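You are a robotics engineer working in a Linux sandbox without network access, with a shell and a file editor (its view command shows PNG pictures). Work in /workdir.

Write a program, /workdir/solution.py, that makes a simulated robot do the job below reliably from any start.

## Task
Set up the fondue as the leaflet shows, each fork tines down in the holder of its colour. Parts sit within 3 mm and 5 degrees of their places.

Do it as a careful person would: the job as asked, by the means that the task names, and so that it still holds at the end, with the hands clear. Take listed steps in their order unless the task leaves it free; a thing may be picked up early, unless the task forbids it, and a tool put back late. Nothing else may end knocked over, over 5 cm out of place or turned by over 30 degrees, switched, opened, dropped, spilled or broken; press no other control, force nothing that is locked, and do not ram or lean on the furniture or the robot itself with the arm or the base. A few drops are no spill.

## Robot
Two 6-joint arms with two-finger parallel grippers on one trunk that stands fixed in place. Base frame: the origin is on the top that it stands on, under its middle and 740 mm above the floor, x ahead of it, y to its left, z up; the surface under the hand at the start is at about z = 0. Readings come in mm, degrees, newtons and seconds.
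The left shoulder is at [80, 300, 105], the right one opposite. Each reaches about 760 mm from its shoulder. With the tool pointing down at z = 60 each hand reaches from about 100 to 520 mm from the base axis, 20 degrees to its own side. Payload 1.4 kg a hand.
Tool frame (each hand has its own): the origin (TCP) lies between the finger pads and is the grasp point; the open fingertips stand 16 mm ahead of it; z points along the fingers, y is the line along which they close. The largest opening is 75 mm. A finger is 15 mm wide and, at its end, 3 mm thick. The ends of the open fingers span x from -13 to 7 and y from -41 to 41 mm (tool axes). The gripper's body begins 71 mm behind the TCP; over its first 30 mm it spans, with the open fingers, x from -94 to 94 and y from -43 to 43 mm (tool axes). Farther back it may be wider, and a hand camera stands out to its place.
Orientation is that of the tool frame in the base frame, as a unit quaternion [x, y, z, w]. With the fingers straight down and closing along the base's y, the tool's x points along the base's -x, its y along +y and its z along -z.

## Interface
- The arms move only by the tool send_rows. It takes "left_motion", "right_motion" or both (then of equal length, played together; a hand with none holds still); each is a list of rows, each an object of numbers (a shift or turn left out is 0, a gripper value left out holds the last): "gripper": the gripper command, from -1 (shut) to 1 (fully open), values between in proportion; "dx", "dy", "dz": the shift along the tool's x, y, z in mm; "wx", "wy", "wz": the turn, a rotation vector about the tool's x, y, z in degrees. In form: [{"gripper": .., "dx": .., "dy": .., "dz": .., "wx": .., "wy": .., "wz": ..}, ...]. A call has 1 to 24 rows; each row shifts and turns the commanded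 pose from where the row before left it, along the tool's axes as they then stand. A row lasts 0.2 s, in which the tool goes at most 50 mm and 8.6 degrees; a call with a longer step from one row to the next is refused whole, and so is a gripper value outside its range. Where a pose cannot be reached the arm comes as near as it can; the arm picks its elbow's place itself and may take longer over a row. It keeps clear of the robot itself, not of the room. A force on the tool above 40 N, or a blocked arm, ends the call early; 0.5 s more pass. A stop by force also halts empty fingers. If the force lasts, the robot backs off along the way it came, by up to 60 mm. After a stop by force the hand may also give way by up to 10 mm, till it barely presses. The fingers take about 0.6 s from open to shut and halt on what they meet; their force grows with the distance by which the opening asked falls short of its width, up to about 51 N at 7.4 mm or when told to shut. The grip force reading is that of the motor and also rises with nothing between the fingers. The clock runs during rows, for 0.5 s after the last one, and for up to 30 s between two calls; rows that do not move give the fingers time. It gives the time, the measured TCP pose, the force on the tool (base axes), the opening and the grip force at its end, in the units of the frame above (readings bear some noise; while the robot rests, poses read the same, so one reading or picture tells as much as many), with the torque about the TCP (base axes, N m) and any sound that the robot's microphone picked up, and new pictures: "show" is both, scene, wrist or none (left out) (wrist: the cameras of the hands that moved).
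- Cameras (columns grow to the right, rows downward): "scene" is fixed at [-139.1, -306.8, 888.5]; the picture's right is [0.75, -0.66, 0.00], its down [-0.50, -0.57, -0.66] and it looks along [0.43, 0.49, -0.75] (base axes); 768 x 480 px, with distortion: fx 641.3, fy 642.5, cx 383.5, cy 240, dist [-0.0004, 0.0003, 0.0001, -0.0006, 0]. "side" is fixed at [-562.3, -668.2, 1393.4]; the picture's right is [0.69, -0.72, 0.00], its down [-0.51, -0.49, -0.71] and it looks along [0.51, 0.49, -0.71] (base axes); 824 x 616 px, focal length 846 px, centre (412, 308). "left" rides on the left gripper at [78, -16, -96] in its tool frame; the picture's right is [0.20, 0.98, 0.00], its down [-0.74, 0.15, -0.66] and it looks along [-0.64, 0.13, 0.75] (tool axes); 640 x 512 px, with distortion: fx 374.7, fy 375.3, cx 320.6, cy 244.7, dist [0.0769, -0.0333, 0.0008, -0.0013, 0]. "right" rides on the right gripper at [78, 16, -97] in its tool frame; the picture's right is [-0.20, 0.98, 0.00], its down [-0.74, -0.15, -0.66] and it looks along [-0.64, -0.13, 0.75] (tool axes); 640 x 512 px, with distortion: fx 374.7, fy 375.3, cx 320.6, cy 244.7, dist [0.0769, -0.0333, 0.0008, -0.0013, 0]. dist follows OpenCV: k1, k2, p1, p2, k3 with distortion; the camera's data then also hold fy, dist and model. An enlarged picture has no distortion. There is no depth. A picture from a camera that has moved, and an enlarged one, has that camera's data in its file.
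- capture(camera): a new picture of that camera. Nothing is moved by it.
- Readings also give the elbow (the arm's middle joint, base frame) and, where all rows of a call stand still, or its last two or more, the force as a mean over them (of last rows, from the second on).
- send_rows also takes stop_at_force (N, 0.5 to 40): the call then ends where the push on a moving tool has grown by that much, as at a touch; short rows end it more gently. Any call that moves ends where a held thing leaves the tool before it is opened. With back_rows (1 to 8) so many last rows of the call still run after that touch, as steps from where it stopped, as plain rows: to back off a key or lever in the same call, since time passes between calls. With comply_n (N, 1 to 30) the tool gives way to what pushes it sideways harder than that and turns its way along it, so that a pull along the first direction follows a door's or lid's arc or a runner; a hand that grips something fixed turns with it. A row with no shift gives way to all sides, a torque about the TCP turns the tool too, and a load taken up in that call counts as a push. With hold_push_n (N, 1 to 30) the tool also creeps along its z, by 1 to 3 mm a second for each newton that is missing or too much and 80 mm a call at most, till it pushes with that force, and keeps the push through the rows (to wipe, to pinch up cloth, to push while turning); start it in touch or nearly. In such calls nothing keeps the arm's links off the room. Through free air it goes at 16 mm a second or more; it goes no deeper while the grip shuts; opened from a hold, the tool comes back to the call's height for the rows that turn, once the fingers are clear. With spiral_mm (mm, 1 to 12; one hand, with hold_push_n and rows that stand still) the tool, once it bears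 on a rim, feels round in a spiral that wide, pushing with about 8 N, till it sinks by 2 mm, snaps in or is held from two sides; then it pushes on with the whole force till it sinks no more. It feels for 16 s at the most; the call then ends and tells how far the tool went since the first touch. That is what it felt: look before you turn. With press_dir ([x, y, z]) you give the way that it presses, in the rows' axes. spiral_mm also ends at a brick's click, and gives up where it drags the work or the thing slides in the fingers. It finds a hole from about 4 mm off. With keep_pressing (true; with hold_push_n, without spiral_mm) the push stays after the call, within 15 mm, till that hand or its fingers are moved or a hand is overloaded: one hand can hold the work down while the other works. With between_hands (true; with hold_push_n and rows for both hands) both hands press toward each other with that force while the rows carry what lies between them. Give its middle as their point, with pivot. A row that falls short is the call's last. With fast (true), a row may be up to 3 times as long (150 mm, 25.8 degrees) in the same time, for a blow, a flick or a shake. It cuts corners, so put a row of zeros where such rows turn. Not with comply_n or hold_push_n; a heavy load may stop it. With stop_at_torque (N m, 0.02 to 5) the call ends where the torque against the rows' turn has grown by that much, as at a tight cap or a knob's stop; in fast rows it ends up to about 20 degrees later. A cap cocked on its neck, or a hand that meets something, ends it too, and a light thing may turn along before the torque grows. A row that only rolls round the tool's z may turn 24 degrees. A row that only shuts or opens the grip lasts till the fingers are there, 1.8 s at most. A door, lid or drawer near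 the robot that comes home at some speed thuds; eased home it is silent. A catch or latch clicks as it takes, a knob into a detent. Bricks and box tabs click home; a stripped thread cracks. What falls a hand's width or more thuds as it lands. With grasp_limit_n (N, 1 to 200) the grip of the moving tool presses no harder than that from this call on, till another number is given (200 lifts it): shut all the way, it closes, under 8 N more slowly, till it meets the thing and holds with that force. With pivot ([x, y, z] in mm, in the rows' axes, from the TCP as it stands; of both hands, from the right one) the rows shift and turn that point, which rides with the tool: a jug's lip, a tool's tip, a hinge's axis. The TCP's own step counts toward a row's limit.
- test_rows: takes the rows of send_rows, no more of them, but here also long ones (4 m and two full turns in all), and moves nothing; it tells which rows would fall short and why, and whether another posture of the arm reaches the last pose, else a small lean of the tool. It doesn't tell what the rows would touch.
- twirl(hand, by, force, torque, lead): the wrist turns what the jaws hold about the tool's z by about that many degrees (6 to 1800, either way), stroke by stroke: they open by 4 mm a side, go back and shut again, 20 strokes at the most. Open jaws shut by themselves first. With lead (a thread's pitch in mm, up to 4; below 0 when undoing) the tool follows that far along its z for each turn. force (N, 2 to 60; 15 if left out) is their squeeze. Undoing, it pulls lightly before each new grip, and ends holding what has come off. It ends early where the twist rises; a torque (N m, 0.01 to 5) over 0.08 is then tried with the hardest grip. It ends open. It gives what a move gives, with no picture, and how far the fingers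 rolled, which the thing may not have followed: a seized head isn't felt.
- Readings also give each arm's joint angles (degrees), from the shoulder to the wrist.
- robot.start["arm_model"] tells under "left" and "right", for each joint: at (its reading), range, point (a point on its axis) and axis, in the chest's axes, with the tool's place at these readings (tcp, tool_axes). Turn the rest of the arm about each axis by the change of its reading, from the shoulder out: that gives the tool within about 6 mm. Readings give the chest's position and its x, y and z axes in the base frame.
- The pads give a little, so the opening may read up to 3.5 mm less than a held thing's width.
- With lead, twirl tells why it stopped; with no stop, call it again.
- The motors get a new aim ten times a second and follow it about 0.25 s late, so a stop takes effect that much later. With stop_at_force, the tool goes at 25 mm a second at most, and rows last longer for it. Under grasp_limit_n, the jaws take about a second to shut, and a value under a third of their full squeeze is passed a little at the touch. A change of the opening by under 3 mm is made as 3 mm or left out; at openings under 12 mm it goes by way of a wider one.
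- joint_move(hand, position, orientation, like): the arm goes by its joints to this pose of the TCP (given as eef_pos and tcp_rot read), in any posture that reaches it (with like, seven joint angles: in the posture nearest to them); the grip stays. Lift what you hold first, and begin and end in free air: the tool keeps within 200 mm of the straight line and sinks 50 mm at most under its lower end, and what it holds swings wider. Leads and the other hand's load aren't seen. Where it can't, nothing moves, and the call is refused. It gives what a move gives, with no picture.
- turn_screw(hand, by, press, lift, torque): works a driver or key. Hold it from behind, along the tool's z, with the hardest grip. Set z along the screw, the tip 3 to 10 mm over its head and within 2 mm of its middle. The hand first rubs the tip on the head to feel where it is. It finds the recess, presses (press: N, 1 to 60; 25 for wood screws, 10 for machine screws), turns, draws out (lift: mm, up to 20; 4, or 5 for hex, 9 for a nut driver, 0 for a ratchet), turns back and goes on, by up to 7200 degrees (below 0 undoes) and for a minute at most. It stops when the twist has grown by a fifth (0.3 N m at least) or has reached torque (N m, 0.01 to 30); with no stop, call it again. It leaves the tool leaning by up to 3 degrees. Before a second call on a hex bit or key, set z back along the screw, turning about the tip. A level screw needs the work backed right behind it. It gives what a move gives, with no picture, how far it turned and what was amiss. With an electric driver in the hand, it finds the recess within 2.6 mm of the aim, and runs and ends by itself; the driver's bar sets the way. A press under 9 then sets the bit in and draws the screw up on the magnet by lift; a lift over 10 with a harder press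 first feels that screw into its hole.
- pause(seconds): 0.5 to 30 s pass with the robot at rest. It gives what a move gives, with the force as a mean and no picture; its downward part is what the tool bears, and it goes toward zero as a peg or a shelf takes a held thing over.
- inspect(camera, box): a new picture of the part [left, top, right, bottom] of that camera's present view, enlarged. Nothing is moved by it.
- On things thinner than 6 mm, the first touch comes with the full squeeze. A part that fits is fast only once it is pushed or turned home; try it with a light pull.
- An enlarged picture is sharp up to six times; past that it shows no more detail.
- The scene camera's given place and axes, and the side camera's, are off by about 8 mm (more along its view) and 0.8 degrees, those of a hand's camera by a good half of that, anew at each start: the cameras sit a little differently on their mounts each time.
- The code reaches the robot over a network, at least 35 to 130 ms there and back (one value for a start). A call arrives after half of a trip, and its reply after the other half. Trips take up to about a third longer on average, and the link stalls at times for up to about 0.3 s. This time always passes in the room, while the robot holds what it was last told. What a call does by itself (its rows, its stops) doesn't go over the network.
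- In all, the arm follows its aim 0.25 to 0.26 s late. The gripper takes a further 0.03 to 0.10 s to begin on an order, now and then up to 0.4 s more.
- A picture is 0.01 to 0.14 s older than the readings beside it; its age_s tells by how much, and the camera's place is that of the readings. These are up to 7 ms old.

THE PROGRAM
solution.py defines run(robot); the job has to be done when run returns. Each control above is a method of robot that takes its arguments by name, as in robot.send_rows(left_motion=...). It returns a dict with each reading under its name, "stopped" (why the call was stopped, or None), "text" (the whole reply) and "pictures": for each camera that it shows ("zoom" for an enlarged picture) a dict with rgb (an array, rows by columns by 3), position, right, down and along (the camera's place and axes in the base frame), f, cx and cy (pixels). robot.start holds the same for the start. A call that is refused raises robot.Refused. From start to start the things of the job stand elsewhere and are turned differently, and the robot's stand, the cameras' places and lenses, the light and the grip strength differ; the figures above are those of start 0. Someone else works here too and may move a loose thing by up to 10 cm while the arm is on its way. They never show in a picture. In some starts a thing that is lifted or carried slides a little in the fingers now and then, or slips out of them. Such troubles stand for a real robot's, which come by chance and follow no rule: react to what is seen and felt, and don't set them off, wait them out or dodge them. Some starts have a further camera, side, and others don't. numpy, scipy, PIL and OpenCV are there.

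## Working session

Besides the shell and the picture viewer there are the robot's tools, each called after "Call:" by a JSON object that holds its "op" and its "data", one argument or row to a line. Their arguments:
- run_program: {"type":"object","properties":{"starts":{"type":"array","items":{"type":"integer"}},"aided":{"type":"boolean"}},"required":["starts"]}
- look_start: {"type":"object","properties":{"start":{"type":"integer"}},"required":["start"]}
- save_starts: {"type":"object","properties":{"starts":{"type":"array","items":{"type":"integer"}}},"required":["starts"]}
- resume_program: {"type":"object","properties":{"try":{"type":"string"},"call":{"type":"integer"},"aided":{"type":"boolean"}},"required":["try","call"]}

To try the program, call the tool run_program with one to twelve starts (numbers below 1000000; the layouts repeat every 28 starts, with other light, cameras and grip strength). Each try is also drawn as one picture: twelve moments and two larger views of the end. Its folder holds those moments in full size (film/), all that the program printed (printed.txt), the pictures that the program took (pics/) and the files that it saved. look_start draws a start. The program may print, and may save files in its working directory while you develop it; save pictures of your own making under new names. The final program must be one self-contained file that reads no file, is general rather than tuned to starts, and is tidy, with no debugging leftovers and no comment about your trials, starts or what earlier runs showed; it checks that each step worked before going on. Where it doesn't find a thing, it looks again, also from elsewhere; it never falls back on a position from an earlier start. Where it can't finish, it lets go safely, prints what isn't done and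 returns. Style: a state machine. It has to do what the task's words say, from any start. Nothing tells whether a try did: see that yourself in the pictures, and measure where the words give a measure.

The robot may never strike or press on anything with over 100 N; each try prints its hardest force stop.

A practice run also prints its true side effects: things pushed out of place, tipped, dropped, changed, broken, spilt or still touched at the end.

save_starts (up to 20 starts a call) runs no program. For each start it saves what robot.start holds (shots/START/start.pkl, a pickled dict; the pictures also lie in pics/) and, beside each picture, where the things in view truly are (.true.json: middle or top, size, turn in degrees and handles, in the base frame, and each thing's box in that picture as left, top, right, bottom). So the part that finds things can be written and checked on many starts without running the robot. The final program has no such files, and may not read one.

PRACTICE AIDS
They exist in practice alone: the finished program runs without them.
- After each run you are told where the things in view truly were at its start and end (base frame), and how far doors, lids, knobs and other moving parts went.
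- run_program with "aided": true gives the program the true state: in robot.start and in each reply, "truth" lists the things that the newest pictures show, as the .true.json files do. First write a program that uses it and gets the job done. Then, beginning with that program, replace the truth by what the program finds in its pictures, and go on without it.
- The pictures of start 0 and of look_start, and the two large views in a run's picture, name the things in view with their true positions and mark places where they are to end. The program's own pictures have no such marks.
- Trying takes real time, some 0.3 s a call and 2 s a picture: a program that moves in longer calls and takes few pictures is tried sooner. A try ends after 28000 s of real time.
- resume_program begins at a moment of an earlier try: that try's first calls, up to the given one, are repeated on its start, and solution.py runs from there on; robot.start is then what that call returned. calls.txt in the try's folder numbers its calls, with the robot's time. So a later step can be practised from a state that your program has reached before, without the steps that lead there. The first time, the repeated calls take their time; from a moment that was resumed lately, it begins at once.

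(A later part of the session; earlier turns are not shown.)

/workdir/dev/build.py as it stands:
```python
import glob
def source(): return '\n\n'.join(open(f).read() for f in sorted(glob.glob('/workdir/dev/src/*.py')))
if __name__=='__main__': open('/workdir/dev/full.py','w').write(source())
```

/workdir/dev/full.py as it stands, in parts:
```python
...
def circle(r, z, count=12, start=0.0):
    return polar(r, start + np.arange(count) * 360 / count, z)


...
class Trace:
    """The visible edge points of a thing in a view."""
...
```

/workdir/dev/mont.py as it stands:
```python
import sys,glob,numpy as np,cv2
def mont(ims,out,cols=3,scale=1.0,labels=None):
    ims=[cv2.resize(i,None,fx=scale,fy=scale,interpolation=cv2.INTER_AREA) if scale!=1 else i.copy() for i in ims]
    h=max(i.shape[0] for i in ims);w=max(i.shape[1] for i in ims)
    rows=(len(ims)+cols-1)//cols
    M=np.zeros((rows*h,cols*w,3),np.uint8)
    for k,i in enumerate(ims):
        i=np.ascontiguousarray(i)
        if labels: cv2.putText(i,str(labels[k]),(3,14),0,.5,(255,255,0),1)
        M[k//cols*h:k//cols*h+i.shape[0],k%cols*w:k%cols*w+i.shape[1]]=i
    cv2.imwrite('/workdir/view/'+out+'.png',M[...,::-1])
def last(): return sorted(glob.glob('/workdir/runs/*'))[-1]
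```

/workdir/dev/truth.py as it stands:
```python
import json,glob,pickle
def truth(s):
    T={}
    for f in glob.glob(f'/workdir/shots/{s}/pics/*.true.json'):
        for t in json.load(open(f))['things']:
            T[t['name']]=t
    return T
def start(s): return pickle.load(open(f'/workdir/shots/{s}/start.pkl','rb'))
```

Call:
{"op": "run_program", "data": {
  "starts": [1,10,5,7,3,14,16,20]
}}

```text
start 1: the program ran to its end; ended at 103 s after 45 calls; force stops 0; side effects: none; picture: runs/008_start1/film.png
truly, at the start (base frame, mm): fondue slate middle [359.0, 401.0, 34.0], turned -164.0 degrees; blue fondue fork middle [448.0, 199.0, 15.0], turned 0.0 degrees; yellow fondue fork middle [376.0, 199.0, 15.0], turned 0.0 degrees; green fondue fork middle [484.0, 199.0, 15.0], turned 0.0 degrees; white fondue fork middle [412.0, 199.0, 15.0], turned 0.0 degrees; fondue burner middle [289.0, 599.0, 16.0], turned -119.0 degrees; flame ring middle [381.0, 589.0, 6.0], turned -56.0 degrees; pot stand middle [537.0, 627.0, 36.0], turned -70.0 degrees; fondue pot middle [602.0, 147.0, 28.0], turned -90.0 degrees; splash guard middle [533.0, 16.0, 12.0], turned -90.0 degrees; fondue lid middle [257.0, 167.0, 15.0], turned -99.0 degrees; crank nut middle [236.0, -206.0, 125.0], turned -90.0 degrees; bridge bar middle [236.0, -206.0, 93.0], turned -90.0 degrees; leaflet middle [444.0, -296.0, 133.0], turned -109.0 degrees; mill crank middle [196.0, -206.0, 121.0], turned -180.0 degrees; coffee mill middle [236.0, -206.0, 63.0], turned -90.0 degrees
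truly, at the end (base frame, mm): fondue slate middle [359.0, 401.0, 34.0], turned -164.0 degrees; blue fondue fork middle [448.0, 199.0, 15.0], turned 0.0 degrees; yellow fondue fork middle [376.0, 199.0, 15.0], turned 0.0 degrees; green fondue fork middle [484.0, 199.0, 15.0], turned 0.0 degrees; white fondue fork middle [412.0, 199.0, 15.0], turned 0.0 degrees; fondue burner middle [289.0, 599.0, 16.0], turned -119.0 degrees; flame ring middle [381.0, 589.0, 6.0], turned -56.0 degrees; pot stand middle [537.0, 627.0, 36.0], turned -70.0 degrees; fondue pot middle [602.0, 147.0, 28.0], turned -90.0 degrees; splash guard middle [533.0, 16.0, 12.0], turned -90.0 degrees; fondue lid middle [257.0, 167.0, 15.0], turned -99.0 degrees; crank nut middle [236.0, -206.0, 125.0], turned -90.0 degrees; mill crank middle [196.0, -206.0, 121.0], turned -180.0 degrees; bridge bar middle [236.0, -206.0, 93.0], turned -90.0 degrees; leaflet middle [444.0, -296.0, 133.0], turned -109.0 degrees; new cone middle [288.0, -86.0, 17.0], turned -90.0 degrees
right [ -1.86  -0.52  86.35  72.78 -46.43 109.55] [ 389.79 -183.65  426.2 ] [ 0.03  0.15 -0.99] 67.4 288 14.3
left [ -5.7  -28.96  96.45  81.44  -0.98 -44.75] [156.48 194.58 321.23] [ 0.76  0.48 -0.44] 48.5 209 17.7
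left [ -29.8     7.3    71.87   77.85   42.3  -104.47] [293.54  15.52 443.48] [ 0.07 -0.11 -0.99] 44.3 153 10.2
left [ 73.98 -30.9  106.33  82.81  45.38 -76.95] [223.69 370.12 413.83] [ 0.17  0.34 -0.93] 37.2 98 10.9
right [ 45.82   6.98  76.2   71.15 -48.13  84.93] [176.58  11.9  430.77] [ 0.17  0.34 -0.92] 39.8 62 22.6
left [ -1.65  -7.56 104.97  73.63 -60.28  80.11] [261.44 413.74 380.16] [ 0.39  0.33 -0.86] 14.4 45 22.9
left [-60.61  -5.27  96.61  62.41 -44.74  96.19] [301.55 146.72 388.27] [ 0.31 -0.39 -0.87] 15.8 30 10.4
right [18.55  0.4  73.87 81.36 -7.22  0.52] [ 229.45 -215.63  312.37] [ 0.87  0.23 -0.42] 9.1 24 22.8
left [-69.77  -6.34  82.08  75.08   0.43 110.91] [280.56  55.05 372.36] [-0.52 -0.5  -0.7 ] 9.2 17 26.8

start 10: the program ran to its end; ended at 94 s after 41 calls; force stops 0; side effects: none; picture: runs/008_start10/film.png
truly, at the start (base frame, mm): fondue slate middle [497.0, 477.0, 34.0], turned -90.0 degrees; blue fondue fork middle [479.0, 240.0, 15.0], turned -1.0 degrees; yellow fondue fork middle [407.0, 241.0, 15.0], turned -1.0 degrees; green fondue fork middle [515.0, 240.0, 15.0], turned -1.0 degrees; white fondue fork middle [443.0, 241.0, 15.0], turned -1.0 degrees; fondue burner middle [350.0, 655.0, 16.0], turned -24.0 degrees; flame ring middle [330.0, 484.0, 6.0], turned -60.0 degrees; pot stand middle [561.0, 676.0, 36.0], turned -102.0 degrees; fondue pot middle [645.0, 160.0, 28.0], turned -99.0 degrees; splash guard middle [466.0, 76.0, 12.0], turned 166.0 degrees; fondue lid middle [326.0, 358.0, 15.0], turned 171.0 degrees; leaflet middle [494.0, -246.0, 133.0], turned -109.0 degrees; crank nut middle [286.0, -156.0, 125.0], turned -90.0 degrees; bridge bar middle [286.0, -156.0, 93.0], turned -90.0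 degrees; coffee mill middle [286.0, -156.0, 63.0], turned -90.0 degrees; mill crank middle [246.0, -156.0, 121.0], turned -180.0 degrees
truly, at the end (base frame, mm): fondue slate middle [497.0, 477.0, 34.0], turned -90.0 degrees; blue fondue fork middle [479.0, 240.0, 15.0], turned -1.0 degrees; yellow fondue fork middle [407.0, 241.0, 15.0], turned -1.0 degrees; green fondue fork middle [515.0, 240.0, 15.0], turned -1.0 degrees; white fondue fork middle [443.0, 241.0, 15.0], turned -1.0 degrees; fondue burner middle [350.0, 655.0, 16.0], turned -24.0 degrees; flame ring middle [330.0, 484.0, 6.0], turned -60.0 degrees; pot stand middle [561.0, 676.0, 36.0], turned -102.0 degrees; fondue pot middle [645.0, 160.0, 28.0], turned -99.0 degrees; splash guard middle [466.0, 76.0, 12.0], turned 166.0 degrees; fondue lid middle [326.0, 358.0, 15.0], turned 171.0 degrees; crank nut middle [286.0, -156.0, 125.0], turned -90.0 degrees; bridge bar middle [286.0, -156.0, 93.0], turned -90.0 degrees; yellow tray middle [248.0, -326.0, 11.0], turned -90.0 degrees; leaflet middle [494.0, -246.0, 133.0], turned -109.0 degrees; coffee mill middle [286.0, -156.0, 63.0], turned -90.0 degrees
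right [ -1.7   -0.4   86.    72.61 -46.34 109.93] [ 388.67 -183.91  426.5 ] [ 0.03  0.15 -0.99] 67.4 289 14.4
left [ -6.09 -28.75  96.21  81.48  -1.23 -45.02] [157.4  192.64 323.06] [ 0.76  0.48 -0.44] 48.5 208 17.7
left [ -29.49  -10.83   87.16   68.52   28.33 -109.41] [245.15  45.93 442.99] [ 0.29  0.01 -0.96] 43.5 168 7.5
left [ 18.88 -18.41  90.01  81.52  -6.22 -83.35] [308.69 262.25 353.24] [ 0.01  0.77 -0.64] 39.1 117 9.2
right [ 53.65  -3.46  89.67  62.66 -33.12  65.16] [ 97.18 -20.1  365.58] [ 0.49  0.43 -0.76] 32.2 83 16.0
left [ 65.64 -33.08 105.49  82.    -0.22  -9.56] [112.24 328.54 276.4 ] [ 0.15  0.9  -0.4 ] 18.0 63 15.3
left [-20.25 -29.05 119.44  68.4   50.19 -81.62] [149.26 124.32 370.01] [ 0.25 -0.25 -0.94] 20.9 45 10.3
right [ 38.24  -8.46 108.82  67.18 -62.19  68.74] [148.26 -80.29 371.59] [ 0.03  0.47 -0.88] 13.9 34 23.1
left [ 10.85 -17.98  88.7   77.15 -17.3  103.2 ] [246.74 475.39 411.23] [ 0.55 -0.31 -0.78] 8.9 28 23.0

start 5: the program ran to its end; ended at 108 s after 45 calls; force stops 0; side effects: none; picture: runs/008_start5/film.png
truly, at the start (base frame, mm): fondue slate middle [275.0, 172.0, 34.0], turned 8.0 degrees; blue fondue fork middle [394.0, -71.0, 15.0], turned -9.0 degrees; yellow fondue fork middle [323.0, -59.0, 15.0], turned -9.0 degrees; green fondue fork middle [429.0, -77.0, 15.0], turned -9.0 degrees; white fondue fork middle [358.0, -65.0, 15.0], turned -9.0 degrees; fondue burner middle [181.0, 321.0, 16.0], turned 164.0 degrees; flame ring middle [348.0, 374.0, 6.0], turned 98.0 degrees; pot stand middle [476.0, 387.0, 36.0], turned -81.0 degrees; fondue pot middle [550.0, -105.0, 28.0], turned -90.0 degrees; splash guard middle [486.0, -239.0, 12.0], turned -85.0 degrees; fondue lid middle [211.0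, -93.0, 15.0], turned 58.0 degrees; fork rest middle [376.0, -75.0, 6.0], turned -99.0 degrees; new cone middle [238.0, -336.0, 17.0], turned -90.0 degrees; leaflet middle [612.0, 176.0, 133.0], turned -94.0 degrees; crank nut middle [186.0, -456.0, 125.0], turned -90.0 degrees; bridge bar middle [186.0, -456.0, 93.0], turned -90.0 degrees
truly, at the end (base frame, mm): fondue slate middle [275.0, 172.0, 34.0], turned 8.0 degrees; blue fondue fork middle [394.0, -71.0, 15.0], turned -9.0 degrees; yellow fondue fork middle [323.0, -59.0, 15.0], turned -9.0 degrees; green fondue fork middle [429.0, -77.0, 15.0], turned -9.0 degrees; white fondue fork middle [358.0, -65.0, 15.0], turned -9.0 degrees; fondue burner middle [181.0, 321.0, 16.0], turned 164.0 degrees; flame ring middle [348.0, 374.0, 6.0], turned 98.0 degrees; pot stand middle [476.0, 387.0, 36.0], turned -81.0 degrees; fondue pot middle [550.0, -105.0, 28.0], turned -90.0 degrees; splash guard middle [486.0, -239.0, 12.0], turned -85.0 degrees; fondue lid middle [211.0, -93.0, 15.0], turned 58.0 degrees; crank nut middle [186.0, -456.0, 125.0], turned -90.0 degrees; bridge bar middle [186.0, -456.0, 93.0], turned -90.0 degrees; mill crank middle [146.0, -456.0, 121.0], turned -180.0 degrees; new cone middle [238.0, -336.0, 17.0], turned -90.0 degrees; coffee mill middle [186.0, -456.0, 63.0], turned -90.0 degrees
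right [ -1.91  -0.24  85.93  72.7  -46.31 109.76] [ 389.67 -184.    425.06] [ 0.03  0.14 -0.99] 67.4 287 15.0
left [-30.73  -9.03  98.07  80.99 -46.37 105.05] [337.65 290.96 397.3 ] [ 0.17 -0.01 -0.99] 53.5 218 26.7
left [  8.02 -47.   124.3   70.43 -41.41 100.69] [119.68 447.61 362.3 ] [ 0.54  0.09 -0.84] 45.1 165 7.7
left [ -22.85  -20.07   91.36   80.46   36.36 -100.03] [194.86  97.1  450.73] [ 0.26 -0.05 -0.96] 40.0 131 17.9
left [  64.21   -4.07   95.06   64.3    54.29 -103.64] [300.23 512.27 420.97] [ 0.28 -0.   -0.96] 29.9 101 9.4
right [ 66.56   1.17  68.5   83.73 -12.24  -4.89] [ 117.23 -120.13  326.72] [ 0.31  0.88 -0.37] 24.6 68 22.4
right [  7.43 -14.04  96.19  77.72 -11.55  99.51] [ 303.1  -135.06  353.51] [ 0.13 -0.44 -0.89] 20.6 50 17.0
left [ 90.81 -14.49  90.72  83.81  17.22 -91.96] [192.9  532.69 383.28] [-0.4   0.17 -0.9 ] 18.2 36 29.0
left [-24.44 -34.43 110.62  81.56  43.77 -61.31] [ 70.42 151.94 379.86] [ 0.47 -0.27 -0.84] 9.8 23 18.4

start 7: the program ran to its end; ended at 108 s after 43 calls; force stops 0; side effects: none; picture: runs/008_start7/film.png
truly, at the start (base frame, mm): fondue slate middle [354.0, 184.0, 34.0], turned -177.0 degrees; blue fondue fork middle [393.0, -19.0, 15.0], turned 12.0 degrees; yellow fondue fork middle [323.0, -34.0, 15.0], turned 12.0 degrees; green fondue fork middle [429.0, -11.0, 15.0], turned 12.0 degrees; white fondue fork middle [358.0, -27.0, 15.0], turned 12.0 degrees; fondue burner middle [349.0, 333.0, 16.0], turned 33.0 degrees; flame ring middle [234.0, 528.0, 6.0], turned 26.0 degrees; pot stand middle [475.0, 412.0, 36.0], turned -99.0 degrees; fondue pot middle [552.0, -53.0, 28.0], turned -90.0 degrees; splash guard middle [503.0, -184.0, 12.0], turned -95.0 degrees; fondue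 lid middle [103.0, 92.0, 15.0], turned 19.0 degrees; new cone middle [238.0, -286.0, 17.0], turned -90.0 degrees; fork rest middle [378.0, -29.0, 6.0], turned -78.0 degrees; leaflet middle [644.0, 232.0, 133.0], turned -109.0 degrees; crank nut middle [186.0, -406.0, 125.0], turned -90.0 degrees; leaflet middle [394.0, -496.0, 133.0], turned -109.0 degrees
truly, at the end (base frame, mm): fondue slate middle [354.0, 184.0, 34.0], turned -177.0 degrees; blue fondue fork middle [393.0, -19.0, 15.0], turned 12.0 degrees; yellow fondue fork middle [323.0, -34.0, 15.0], turned 12.0 degrees; green fondue fork middle [429.0, -11.0, 15.0], turned 12.0 degrees; white fondue fork middle [358.0, -27.0, 15.0], turned 12.0 degrees; fondue burner middle [349.0, 333.0, 16.0], turned 33.0 degrees; flame ring middle [234.0, 528.0, 6.0], turned 26.0 degrees; pot stand middle [475.0, 412.0, 36.0], turned -99.0 degrees; fondue pot middle [552.0, -53.0, 28.0], turned -90.0 degrees; splash guard middle [503.0, -184.0, 12.0], turned -95.0 degrees; fondue lid middle [103.0, 92.0, 15.0], turned 19.0 degrees; crank nut middle [186.0, -406.0, 125.0], turned -90.0 degrees; bridge bar middle [186.0, -406.0, 93.0], turned -90.0 degrees; mill crank middle [146.0, -406.0, 121.0], turned -180.0 degrees; leaflet middle [394.0, -496.0, 133.0], turned -109.0 degrees; coffee mill middle [186.0, -406.0, 63.0], turned -90.0 degrees
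right [ -2.02  -0.43  86.38  72.6  -46.49 109.56] [ 388.08 -184.14  427.06] [ 0.04  0.14 -0.99] 67.4 286 15.6
left [ -6.06 -29.07  96.48  81.46  -1.25 -44.97] [155.99 193.99 321.26] [ 0.76  0.48 -0.44] 48.5 207 19.7
left [ -29.86    7.44   71.48   78.1    42.17 -104.43] [295.03  15.54 443.19] [ 0.06 -0.1  -0.99] 44.4 151 8.1
right [ 47.14 -31.75 128.16  33.67 -41.5  105.01] [ 99.31 -62.69 362.61] [ 0.33  0.42 -0.84] 35.0 119 17.9
left [  3.81  -9.97  94.84  71.44 -43.69  96.71] [274.43 452.05 408.51] [ 0.45  0.07 -0.89] 39.6 77 20.9
left [ 45.24 -14.44  92.74  74.86 -23.46 103.78] [124.5  562.04 395.8 ] [ 0.5   0.1  -0.86] 22.4 57 5.7
left [-59.12 -24.5  110.52  66.45 -43.96  98.13] [264.56 224.27 385.62] [ 0.29 -0.39 -0.87] 19.9 39 9.9
left [  90.23  -24.3   109.74   80.05   20.72 -113.94] [182.82 537.09 344.66] [-0.23 -0.14 -0.96] 13.4 28 34.4
left [ -8.68 -37.57 122.66  72.61 -45.91  91.83] [182.74 419.5  351.21] [ 0.57 -0.1  -0.81] 8.8 21 36.0

start 3: the program ran to its end; ended at 86 s after 41 calls; force stops 0; side effects: none; picture: runs/008_start3/film.png
truly, at the start (base frame, mm): fondue slate middle [447.0, 227.0, 34.0], turned -90.0 degrees; blue fondue fork middle [370.0, -9.0, 15.0], turned 5.0 degrees; yellow fondue fork middle [299.0, -14.0, 15.0], turned 5.0 degrees; green fondue fork middle [406.0, -6.0, 15.0], turned 5.0 degrees; white fondue fork middle [335.0, -11.0, 15.0], turned 5.0 degrees; fondue burner middle [289.0, 264.0, 16.0], turned 47.0 degrees; flame ring middle [331.0, 412.0, 6.0], turned -74.0 degrees; pot stand middle [461.0, 460.0, 36.0], turned -85.0 degrees; fondue pot middle [589.0, -56.0, 28.0], turned -92.0 degrees; splash guard middle [538.0, -191.0, 12.0], turned -93.0 degrees; fondue lid middle [349.0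, -189.0, 15.0], turned 60.0 degrees; new cone middle [288.0, -286.0, 17.0], turned -90.0 degrees; crank nut middle [236.0, -406.0, 125.0], turned -90.0 degrees; bridge bar middle [236.0, -406.0, 93.0], turned -90.0 degrees; leaflet middle [445.0, -496.0, 133.0], turned -109.0 degrees; coffee mill middle [236.0, -406.0, 63.0], turned -90.0 degrees
truly, at the end (base frame, mm): fondue slate middle [447.0, 227.0, 34.0], turned -90.0 degrees; blue fondue fork middle [370.0, -9.0, 15.0], turned 5.0 degrees; yellow fondue fork middle [299.0, -14.0, 15.0], turned 5.0 degrees; green fondue fork middle [406.0, -6.0, 15.0], turned 5.0 degrees; white fondue fork middle [335.0, -11.0, 15.0], turned 5.0 degrees; fondue burner middle [289.0, 264.0, 16.0], turned 47.0 degrees; flame ring middle [331.0, 412.0, 6.0], turned -74.0 degrees; pot stand middle [461.0, 460.0, 36.0], turned -85.0 degrees; fondue pot middle [589.0, -56.0, 28.0], turned -92.0 degrees; splash guard middle [538.0, -191.0, 12.0], turned -93.0 degrees; fondue lid middle [349.0, -189.0, 15.0], turned 60.0 degrees; crank nut middle [236.0, -406.0, 125.0], turned -90.0 degrees; mill crank middle [196.0, -406.0, 121.0], turned -180.0 degrees; bridge bar middle [236.0, -406.0, 93.0], turned -90.0 degrees; coffee mill middle [236.0, -406.0, 63.0], turned -90.0 degrees; new cone middle [288.0, -286.0, 17.0], turned -90.0 degrees
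right [ -1.82  -0.2   85.88  72.61 -46.46 109.63] [ 389.25 -183.69  427.42] [ 0.03  0.14 -0.99] 67.4 285 14.2
left [ -6.38 -28.88  96.32  81.47  -1.46 -45.37] [158.26 193.32 322.21] [ 0.75  0.48 -0.44] 48.5 206 19.1
left [ -29.84    7.74   71.09   78.29   42.19 -104.47] [293.89  13.63 445.28] [ 0.08 -0.1  -0.99] 43.6 150 9.6
left [ 73.71 -30.68 105.92  82.79  45.15 -77.31] [221.94 368.4  413.17] [ 0.17  0.35 -0.92] 37.2 93 12.5
right [ 40.51   2.86  79.74  77.18 -50.33  77.43] [177.32 -25.97 431.04] [ 0.18  0.34 -0.92] 36.8 60 22.1
left [  3.84 -15.4   94.06  82.47  12.43  75.69] [242.86 410.19 295.63] [ 0.53 -0.7  -0.48] 11.7 46 15.0
left [ 45.06 -26.84 107.03  69.47 -16.95 104.88] [104.21 535.71 359.33] [ 0.6 -0.  -0.8] 15.4 35 8.3
left [ 32.11  -7.49  80.36  77.94 -10.79  31.77] [170.08 445.46 325.92] [ 0.82  0.43 -0.38] 9.9 28 8.7
left [  -6.6   -27.48  108.19   81.56   53.5  -109.88] [236.58 155.53 428.57] [-0.07 -0.25 -0.97] 10.9 23 14.3

start 14: the program ran to its end; ended at 82 s after 39 calls; force stops 0; side effects: none; picture: runs/008_start14/film.png
truly, at the start (base frame, mm): fondue slate middle [397.0, 227.0, 34.0], turned -90.0 degrees; blue fondue fork middle [387.0, 11.0, 15.0], turned 3.0 degrees; yellow fondue fork middle [315.0, 8.0, 15.0], turned 3.0 degrees; green fondue fork middle [423.0, 13.0, 15.0], turned 3.0 degrees; white fondue fork middle [351.0, 10.0, 15.0], turned 3.0 degrees; fondue burner middle [344.0, 461.0, 16.0], turned 179.0 degrees; flame ring middle [228.0, 183.0, 6.0], turned 24.0 degrees; pot stand middle [465.0, 413.0, 36.0], turned -86.0 degrees; fondue pot middle [552.0, -53.0, 28.0], turned -90.0 degrees; splash guard middle [532.0, -187.0, 12.0], turned 95.0 degrees; fondue lid middle [301.0, -153.0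, 15.0], turned 165.0 degrees; leaflet middle [644.0, 232.0, 133.0], turned -109.0 degrees; fork rest middle [370.0, 4.0, 6.0], turned -87.0 degrees; crank nut middle [186.0, -406.0, 125.0], turned -90.0 degrees; leaflet middle [394.0, -496.0, 133.0], turned -109.0 degrees; bridge bar middle [186.0, -406.0, 93.0], turned -90.0 degrees
truly, at the end (base frame, mm): fondue slate middle [397.0, 227.0, 34.0], turned -90.0 degrees; blue fondue fork middle [387.0, 11.0, 15.0], turned 3.0 degrees; yellow fondue fork middle [315.0, 8.0, 15.0], turned 3.0 degrees; green fondue fork middle [423.0, 13.0, 15.0], turned 3.0 degrees; white fondue fork middle [351.0, 10.0, 15.0], turned 3.0 degrees; fondue burner middle [344.0, 461.0, 16.0], turned 179.0 degrees; flame ring middle [228.0, 183.0, 6.0], turned 24.0 degrees; pot stand middle [465.0, 413.0, 36.0], turned -86.0 degrees; fondue pot middle [552.0, -53.0, 28.0], turned -90.0 degrees; splash guard middle [532.0, -187.0, 12.0], turned 95.0 degrees; fondue lid middle [301.0, -153.0, 15.0], turned 165.0 degrees; crank nut middle [186.0, -406.0, 125.0], turned -90.0 degrees; bridge bar middle [186.0, -406.0, 93.0], turned -90.0 degrees; mill crank middle [146.0, -406.0, 121.0], turned -180.0 degrees; leaflet middle [394.0, -496.0, 133.0], turned -109.0 degrees; coffee mill middle [186.0, -406.0, 63.0], turned -90.0 degrees
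right [ -1.85  -0.53  86.27  72.68 -46.23 109.77] [ 389.05 -184.46  426.59] [ 0.03  0.15 -0.99] 67.4 287 14.7
left [ -5.81 -28.94  96.32  81.51  -1.19 -44.82] [156.53 193.38 322.49] [ 0.76  0.48 -0.44] 48.5 207 17.1
left [ -29.74    7.44   71.57   78.19   42.21 -104.28] [292.14  14.56 443.17] [ 0.06 -0.1  -0.99] 44.4 150 9.9
right [ 47.42 -32.   128.21  33.72 -41.08 105.25] [ 98.9  -63.11 363.81] [ 0.33  0.42 -0.84] 35.0 118 19.5
left [  3.66  -9.96  94.94  71.38 -43.72  96.51] [275.68 453.25 407.62] [ 0.45  0.07 -0.89] 39.6 76 18.5
left [ 51.65  -9.09  89.07  70.84 -20.4  109.84] [125.39 602.7  395.33] [ 0.49  0.08 -0.87] 19.5 57 5.9
left [-59.32 -24.48 110.61  66.43 -44.01  97.88] [265.78 224.91 386.64] [ 0.28 -0.4  -0.87] 19.9 39 9.4
left [ 28.34 -36.19 110.42  73.64 -16.86  99.22] [119.86 489.22 355.76] [ 0.65 -0.11 -0.75] 13.6 35 8.7
left [ 40.45 -23.64 111.69  80.6  -23.43 103.81] [111.85 529.4  328.9 ] [ 0.34 -0.13 -0.93] 9.9 26 5.8

start 16: the program ran to its end; ended at 94 s after 42 calls; force stops 0; side effects: none; picture: runs/008_start16/film.png
truly, at the start (base frame, mm): fondue slate middle [447.0, 227.0, 34.0], turned -90.0 degrees; blue fondue fork middle [412.0, 9.0, 15.0], turned 35.0 degrees; yellow fondue fork middle [353.0, -33.0, 15.0], turned 35.0 degrees; green fondue fork middle [441.0, 30.0, 15.0], turned 35.0 degrees; white fondue fork middle [383.0, -12.0, 15.0], turned 35.0 degrees; fondue burner middle [284.0, 159.0, 16.0], turned -106.0 degrees; flame ring middle [291.0, 332.0, 6.0], turned -141.0 degrees; pot stand middle [482.0, 440.0, 36.0], turned -68.0 degrees; fondue pot middle [594.0, -58.0, 28.0], turned -94.0 degrees; splash guard middle [522.0, -188.0, 12.0], turned -90.0 degrees; fondue lid middle [241.0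, -158.0, 15.0], turned 102.0 degrees; new cone middle [288.0, -286.0, 17.0], turned -90.0 degrees; crank nut middle [236.0, -406.0, 125.0], turned -90.0 degrees; bridge bar middle [236.0, -406.0, 93.0], turned -90.0 degrees; leaflet middle [448.0, -496.0, 133.0], turned -110.0 degrees; coffee mill middle [236.0, -406.0, 63.0], turned -90.0 degrees
truly, at the end (base frame, mm): fondue slate middle [447.0, 227.0, 34.0], turned -90.0 degrees; blue fondue fork middle [412.0, 9.0, 15.0], turned 35.0 degrees; yellow fondue fork middle [353.0, -33.0, 15.0], turned 35.0 degrees; green fondue fork middle [441.0, 30.0, 15.0], turned 35.0 degrees; white fondue fork middle [383.0, -12.0, 15.0], turned 35.0 degrees; fondue burner middle [284.0, 159.0, 16.0], turned -106.0 degrees; flame ring middle [291.0, 332.0, 6.0], turned -141.0 degrees; pot stand middle [482.0, 440.0, 36.0], turned -68.0 degrees; fondue pot middle [594.0, -58.0, 28.0], turned -94.0 degrees; splash guard middle [522.0, -188.0, 12.0], turned -90.0 degrees; fondue lid middle [241.0, -158.0, 15.0], turned 102.0 degrees; crank nut middle [236.0, -406.0, 125.0], turned -90.0 degrees; mill crank middle [196.0, -406.0, 121.0], turned -180.0 degrees; bridge bar middle [236.0, -406.0, 93.0], turned -90.0 degrees; coffee mill middle [236.0, -406.0, 63.0], turned -90.0 degrees; new cone middle [288.0, -286.0, 17.0], turned -90.0 degrees
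right [ -1.96  -0.42  86.33  72.49 -46.4  109.52] [ 389.41 -184.5   426.05] [ 0.03  0.15 -0.99] 67.4 286 15.5
left [ -6.27 -28.96  96.35  81.58  -1.4  -45.31] [156.41 192.99 321.94] [ 0.76  0.48 -0.44] 48.5 206 17.8
right [ 57.96 -14.35 103.8   43.2  -26.59  99.66] [ 95.62  13.79 390.72] [ 0.47  0.32 -0.82] 38.6 158 17.4
left [ 24.71  -8.47  82.95  78.26  -3.61 -78.28] [347.45 302.19 351.11] [ 0.02  0.78 -0.63] 33.5 113 19.7
right [-16.68 -12.35  86.89  77.6  -33.01  82.94] [ 304.95 -223.68  426.24] [ 0.37 -0.27 -0.89] 27.7 89 18.2
left [-32.23 -20.72 104.94  57.13  35.33 -99.67] [183.56  62.18 406.7 ] [ 0.39 -0.16 -0.91] 25.3 69 16.4
left [  68.98  -18.35   91.7    81.94    5.9  -103.42] [264.74 488.18 382.82] [-0.44  0.28 -0.85] 24.0 46 12.9
left [ -48.13    3.94   65.14   83.21   30.59 -113.18] [192.11 -36.42 470.03] [ 0.15 -0.02 -0.99] 13.5 36 15.2
left [ 12.17  -1.96  80.41  81.11  -6.81 -33.95] [277.36 269.8  301.71] [ 0.54  0.68 -0.5 ] 11.6 30 11.6

start 20: the program ran to its end; ended at 111 s after 46 calls; force stops 0; side effects: none; picture: runs/008_start20/film.png
truly, at the start (base frame, mm): fondue slate middle [397.0, 227.0, 34.0], turned -90.0 degrees; blue fondue fork middle [400.0, -21.0, 15.0], turned 8.0 degrees; yellow fondue fork middle [329.0, -31.0, 15.0], turned 8.0 degrees; green fondue fork middle [436.0, -16.0, 15.0], turned 8.0 degrees; white fondue fork middle [364.0, -26.0, 15.0], turned 8.0 degrees; fondue burner middle [303.0, 392.0, 16.0], turned -59.0 degrees; flame ring middle [178.0, 454.0, 6.0], turned 96.0 degrees; pot stand middle [468.0, 441.0, 36.0], turned -88.0 degrees; fondue pot middle [552.0, -53.0, 28.0], turned -90.0 degrees; splash guard middle [499.0, -183.0, 12.0], turned 177.0 degrees; fondue lid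 middle [181.0, -22.0, 15.0], turned 54.0 degrees; new cone middle [238.0, -286.0, 17.0], turned -90.0 degrees; fork rest middle [384.0, -30.0, 6.0], turned -82.0 degrees; leaflet middle [644.0, 232.0, 133.0], turned -109.0 degrees; crank nut middle [186.0, -406.0, 125.0], turned -90.0 degrees; leaflet middle [394.0, -496.0, 133.0], turned -109.0 degrees
truly, at the end (base frame, mm): fondue slate middle [397.0, 227.0, 34.0], turned -90.0 degrees; blue fondue fork middle [400.0, -21.0, 15.0], turned 8.0 degrees; yellow fondue fork middle [329.0, -31.0, 15.0], turned 8.0 degrees; green fondue fork middle [436.0, -16.0, 15.0], turned 8.0 degrees; white fondue fork middle [364.0, -26.0, 15.0], turned 8.0 degrees; fondue burner middle [303.0, 392.0, 16.0], turned -59.0 degrees; flame ring middle [178.0, 454.0, 6.0], turned 96.0 degrees; pot stand middle [468.0, 441.0, 36.0], turned -88.0 degrees; fondue pot middle [552.0, -53.0, 28.0], turned -90.0 degrees; splash guard middle [499.0, -183.0, 12.0], turned 177.0 degrees; fondue lid middle [181.0, -22.0, 15.0], turned 54.0 degrees; crank nut middle [186.0, -406.0, 125.0], turned -90.0 degrees; bridge bar middle [186.0, -406.0, 93.0], turned -90.0 degrees; mill crank middle [146.0, -406.0, 121.0], turned -180.0 degrees; leaflet middle [394.0, -496.0, 133.0], turned -109.0 degrees; new cone middle [238.0, -286.0, 17.0], turned -90.0 degrees
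right [ -1.66  -0.55  86.11  72.76 -46.28 109.84] [ 389.79 -184.65  424.98] [ 0.03  0.14 -0.99] 67.4 290 14.5
right [ 42.64  -5.16  75.19  77.53 -29.56 104.31] [182.24  -7.15 468.79] [ 0.28  0.09 -0.95] 62.4 240 7.9
left [ 41.39 -25.22  96.65  76.69  19.4  -23.13] [185.01 300.73 321.87] [ 0.61  0.68 -0.41] 44.6 173 17.9
right [  77.43  -11.92  102.74   59.37   52.58 -109.9 ] [240.24 -91.26 412.36] [ 0.28  0.36 -0.89] 35.5 146 21.8
left [-15.99 -15.24 104.    82.94 -24.54 111.68] [325.79 366.49 342.83] [-0.04 -0.28 -0.96] 28.3 133 28.1
left [-101.17  -25.07   99.85   83.76  -36.13  101.66] [168.53 115.97 415.75] [-0.17 -0.34 -0.93] 24.7 104 10.7
left [ -9.19 -19.98 105.03  65.12 -31.   112.98] [310.14 398.24 390.01] [ 0.35 -0.21 -0.91] 21.1 86 10.9
right [ 70.25 -12.86  86.55  78.16   1.99 -95.96] [ 258.9  -116.19  362.2 ] [-0.45  0.62 -0.64] 21.1 69 32.5
left [ 53.49 -17.08  98.46  78.99  -3.57 -77.42] [283.89 402.83 309.66] [-0.4   0.63 -0.67] 21.3 46 33.8
```

```bash
cd /workdir/dev
cat > rep.py <<'EOF'
from full import *
import pickle,glob,time
from truth import truth
from mont import mont
np.set_printoptions(precision=2,suppress=True,linewidth=200)
def load(d):
    D=pickle.load(open(d+'/log.pkl','rb'))
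    for l in D['log']: l['pic']['rgb']=cv2.imdecode(l['pic']['rgb'],1)
    return D
class Rb: pass
def draw(view,things,others=(),g=.8):
    im=np.ascontiguousarray((255*(view.rgb/255.)**g).astype('uint8'))
    for t in things:
        tr=Trace(view,t,[*things,*others],5)
        for p in tr.pixels: cv2.circle(im,(int(p[0]*16),int(p[1]*16)),12,(0,255,255),-1,cv2.LINE_AA,4)
    return im
EOF
python - <<'EOF'
from rep import *
ims=[]
for s in (1,10,5,7,3,14,16,20):
    L=[l for l in load(f'../runs/008_start{s}')['log'] if l['tag']=='survey']
    ims+=[l['pic']['rgb'] for l in (L[0],L[1],L[2],L[4])]
mont(ims,'a',6,.45)
EOF
```

```text
(no output)
```

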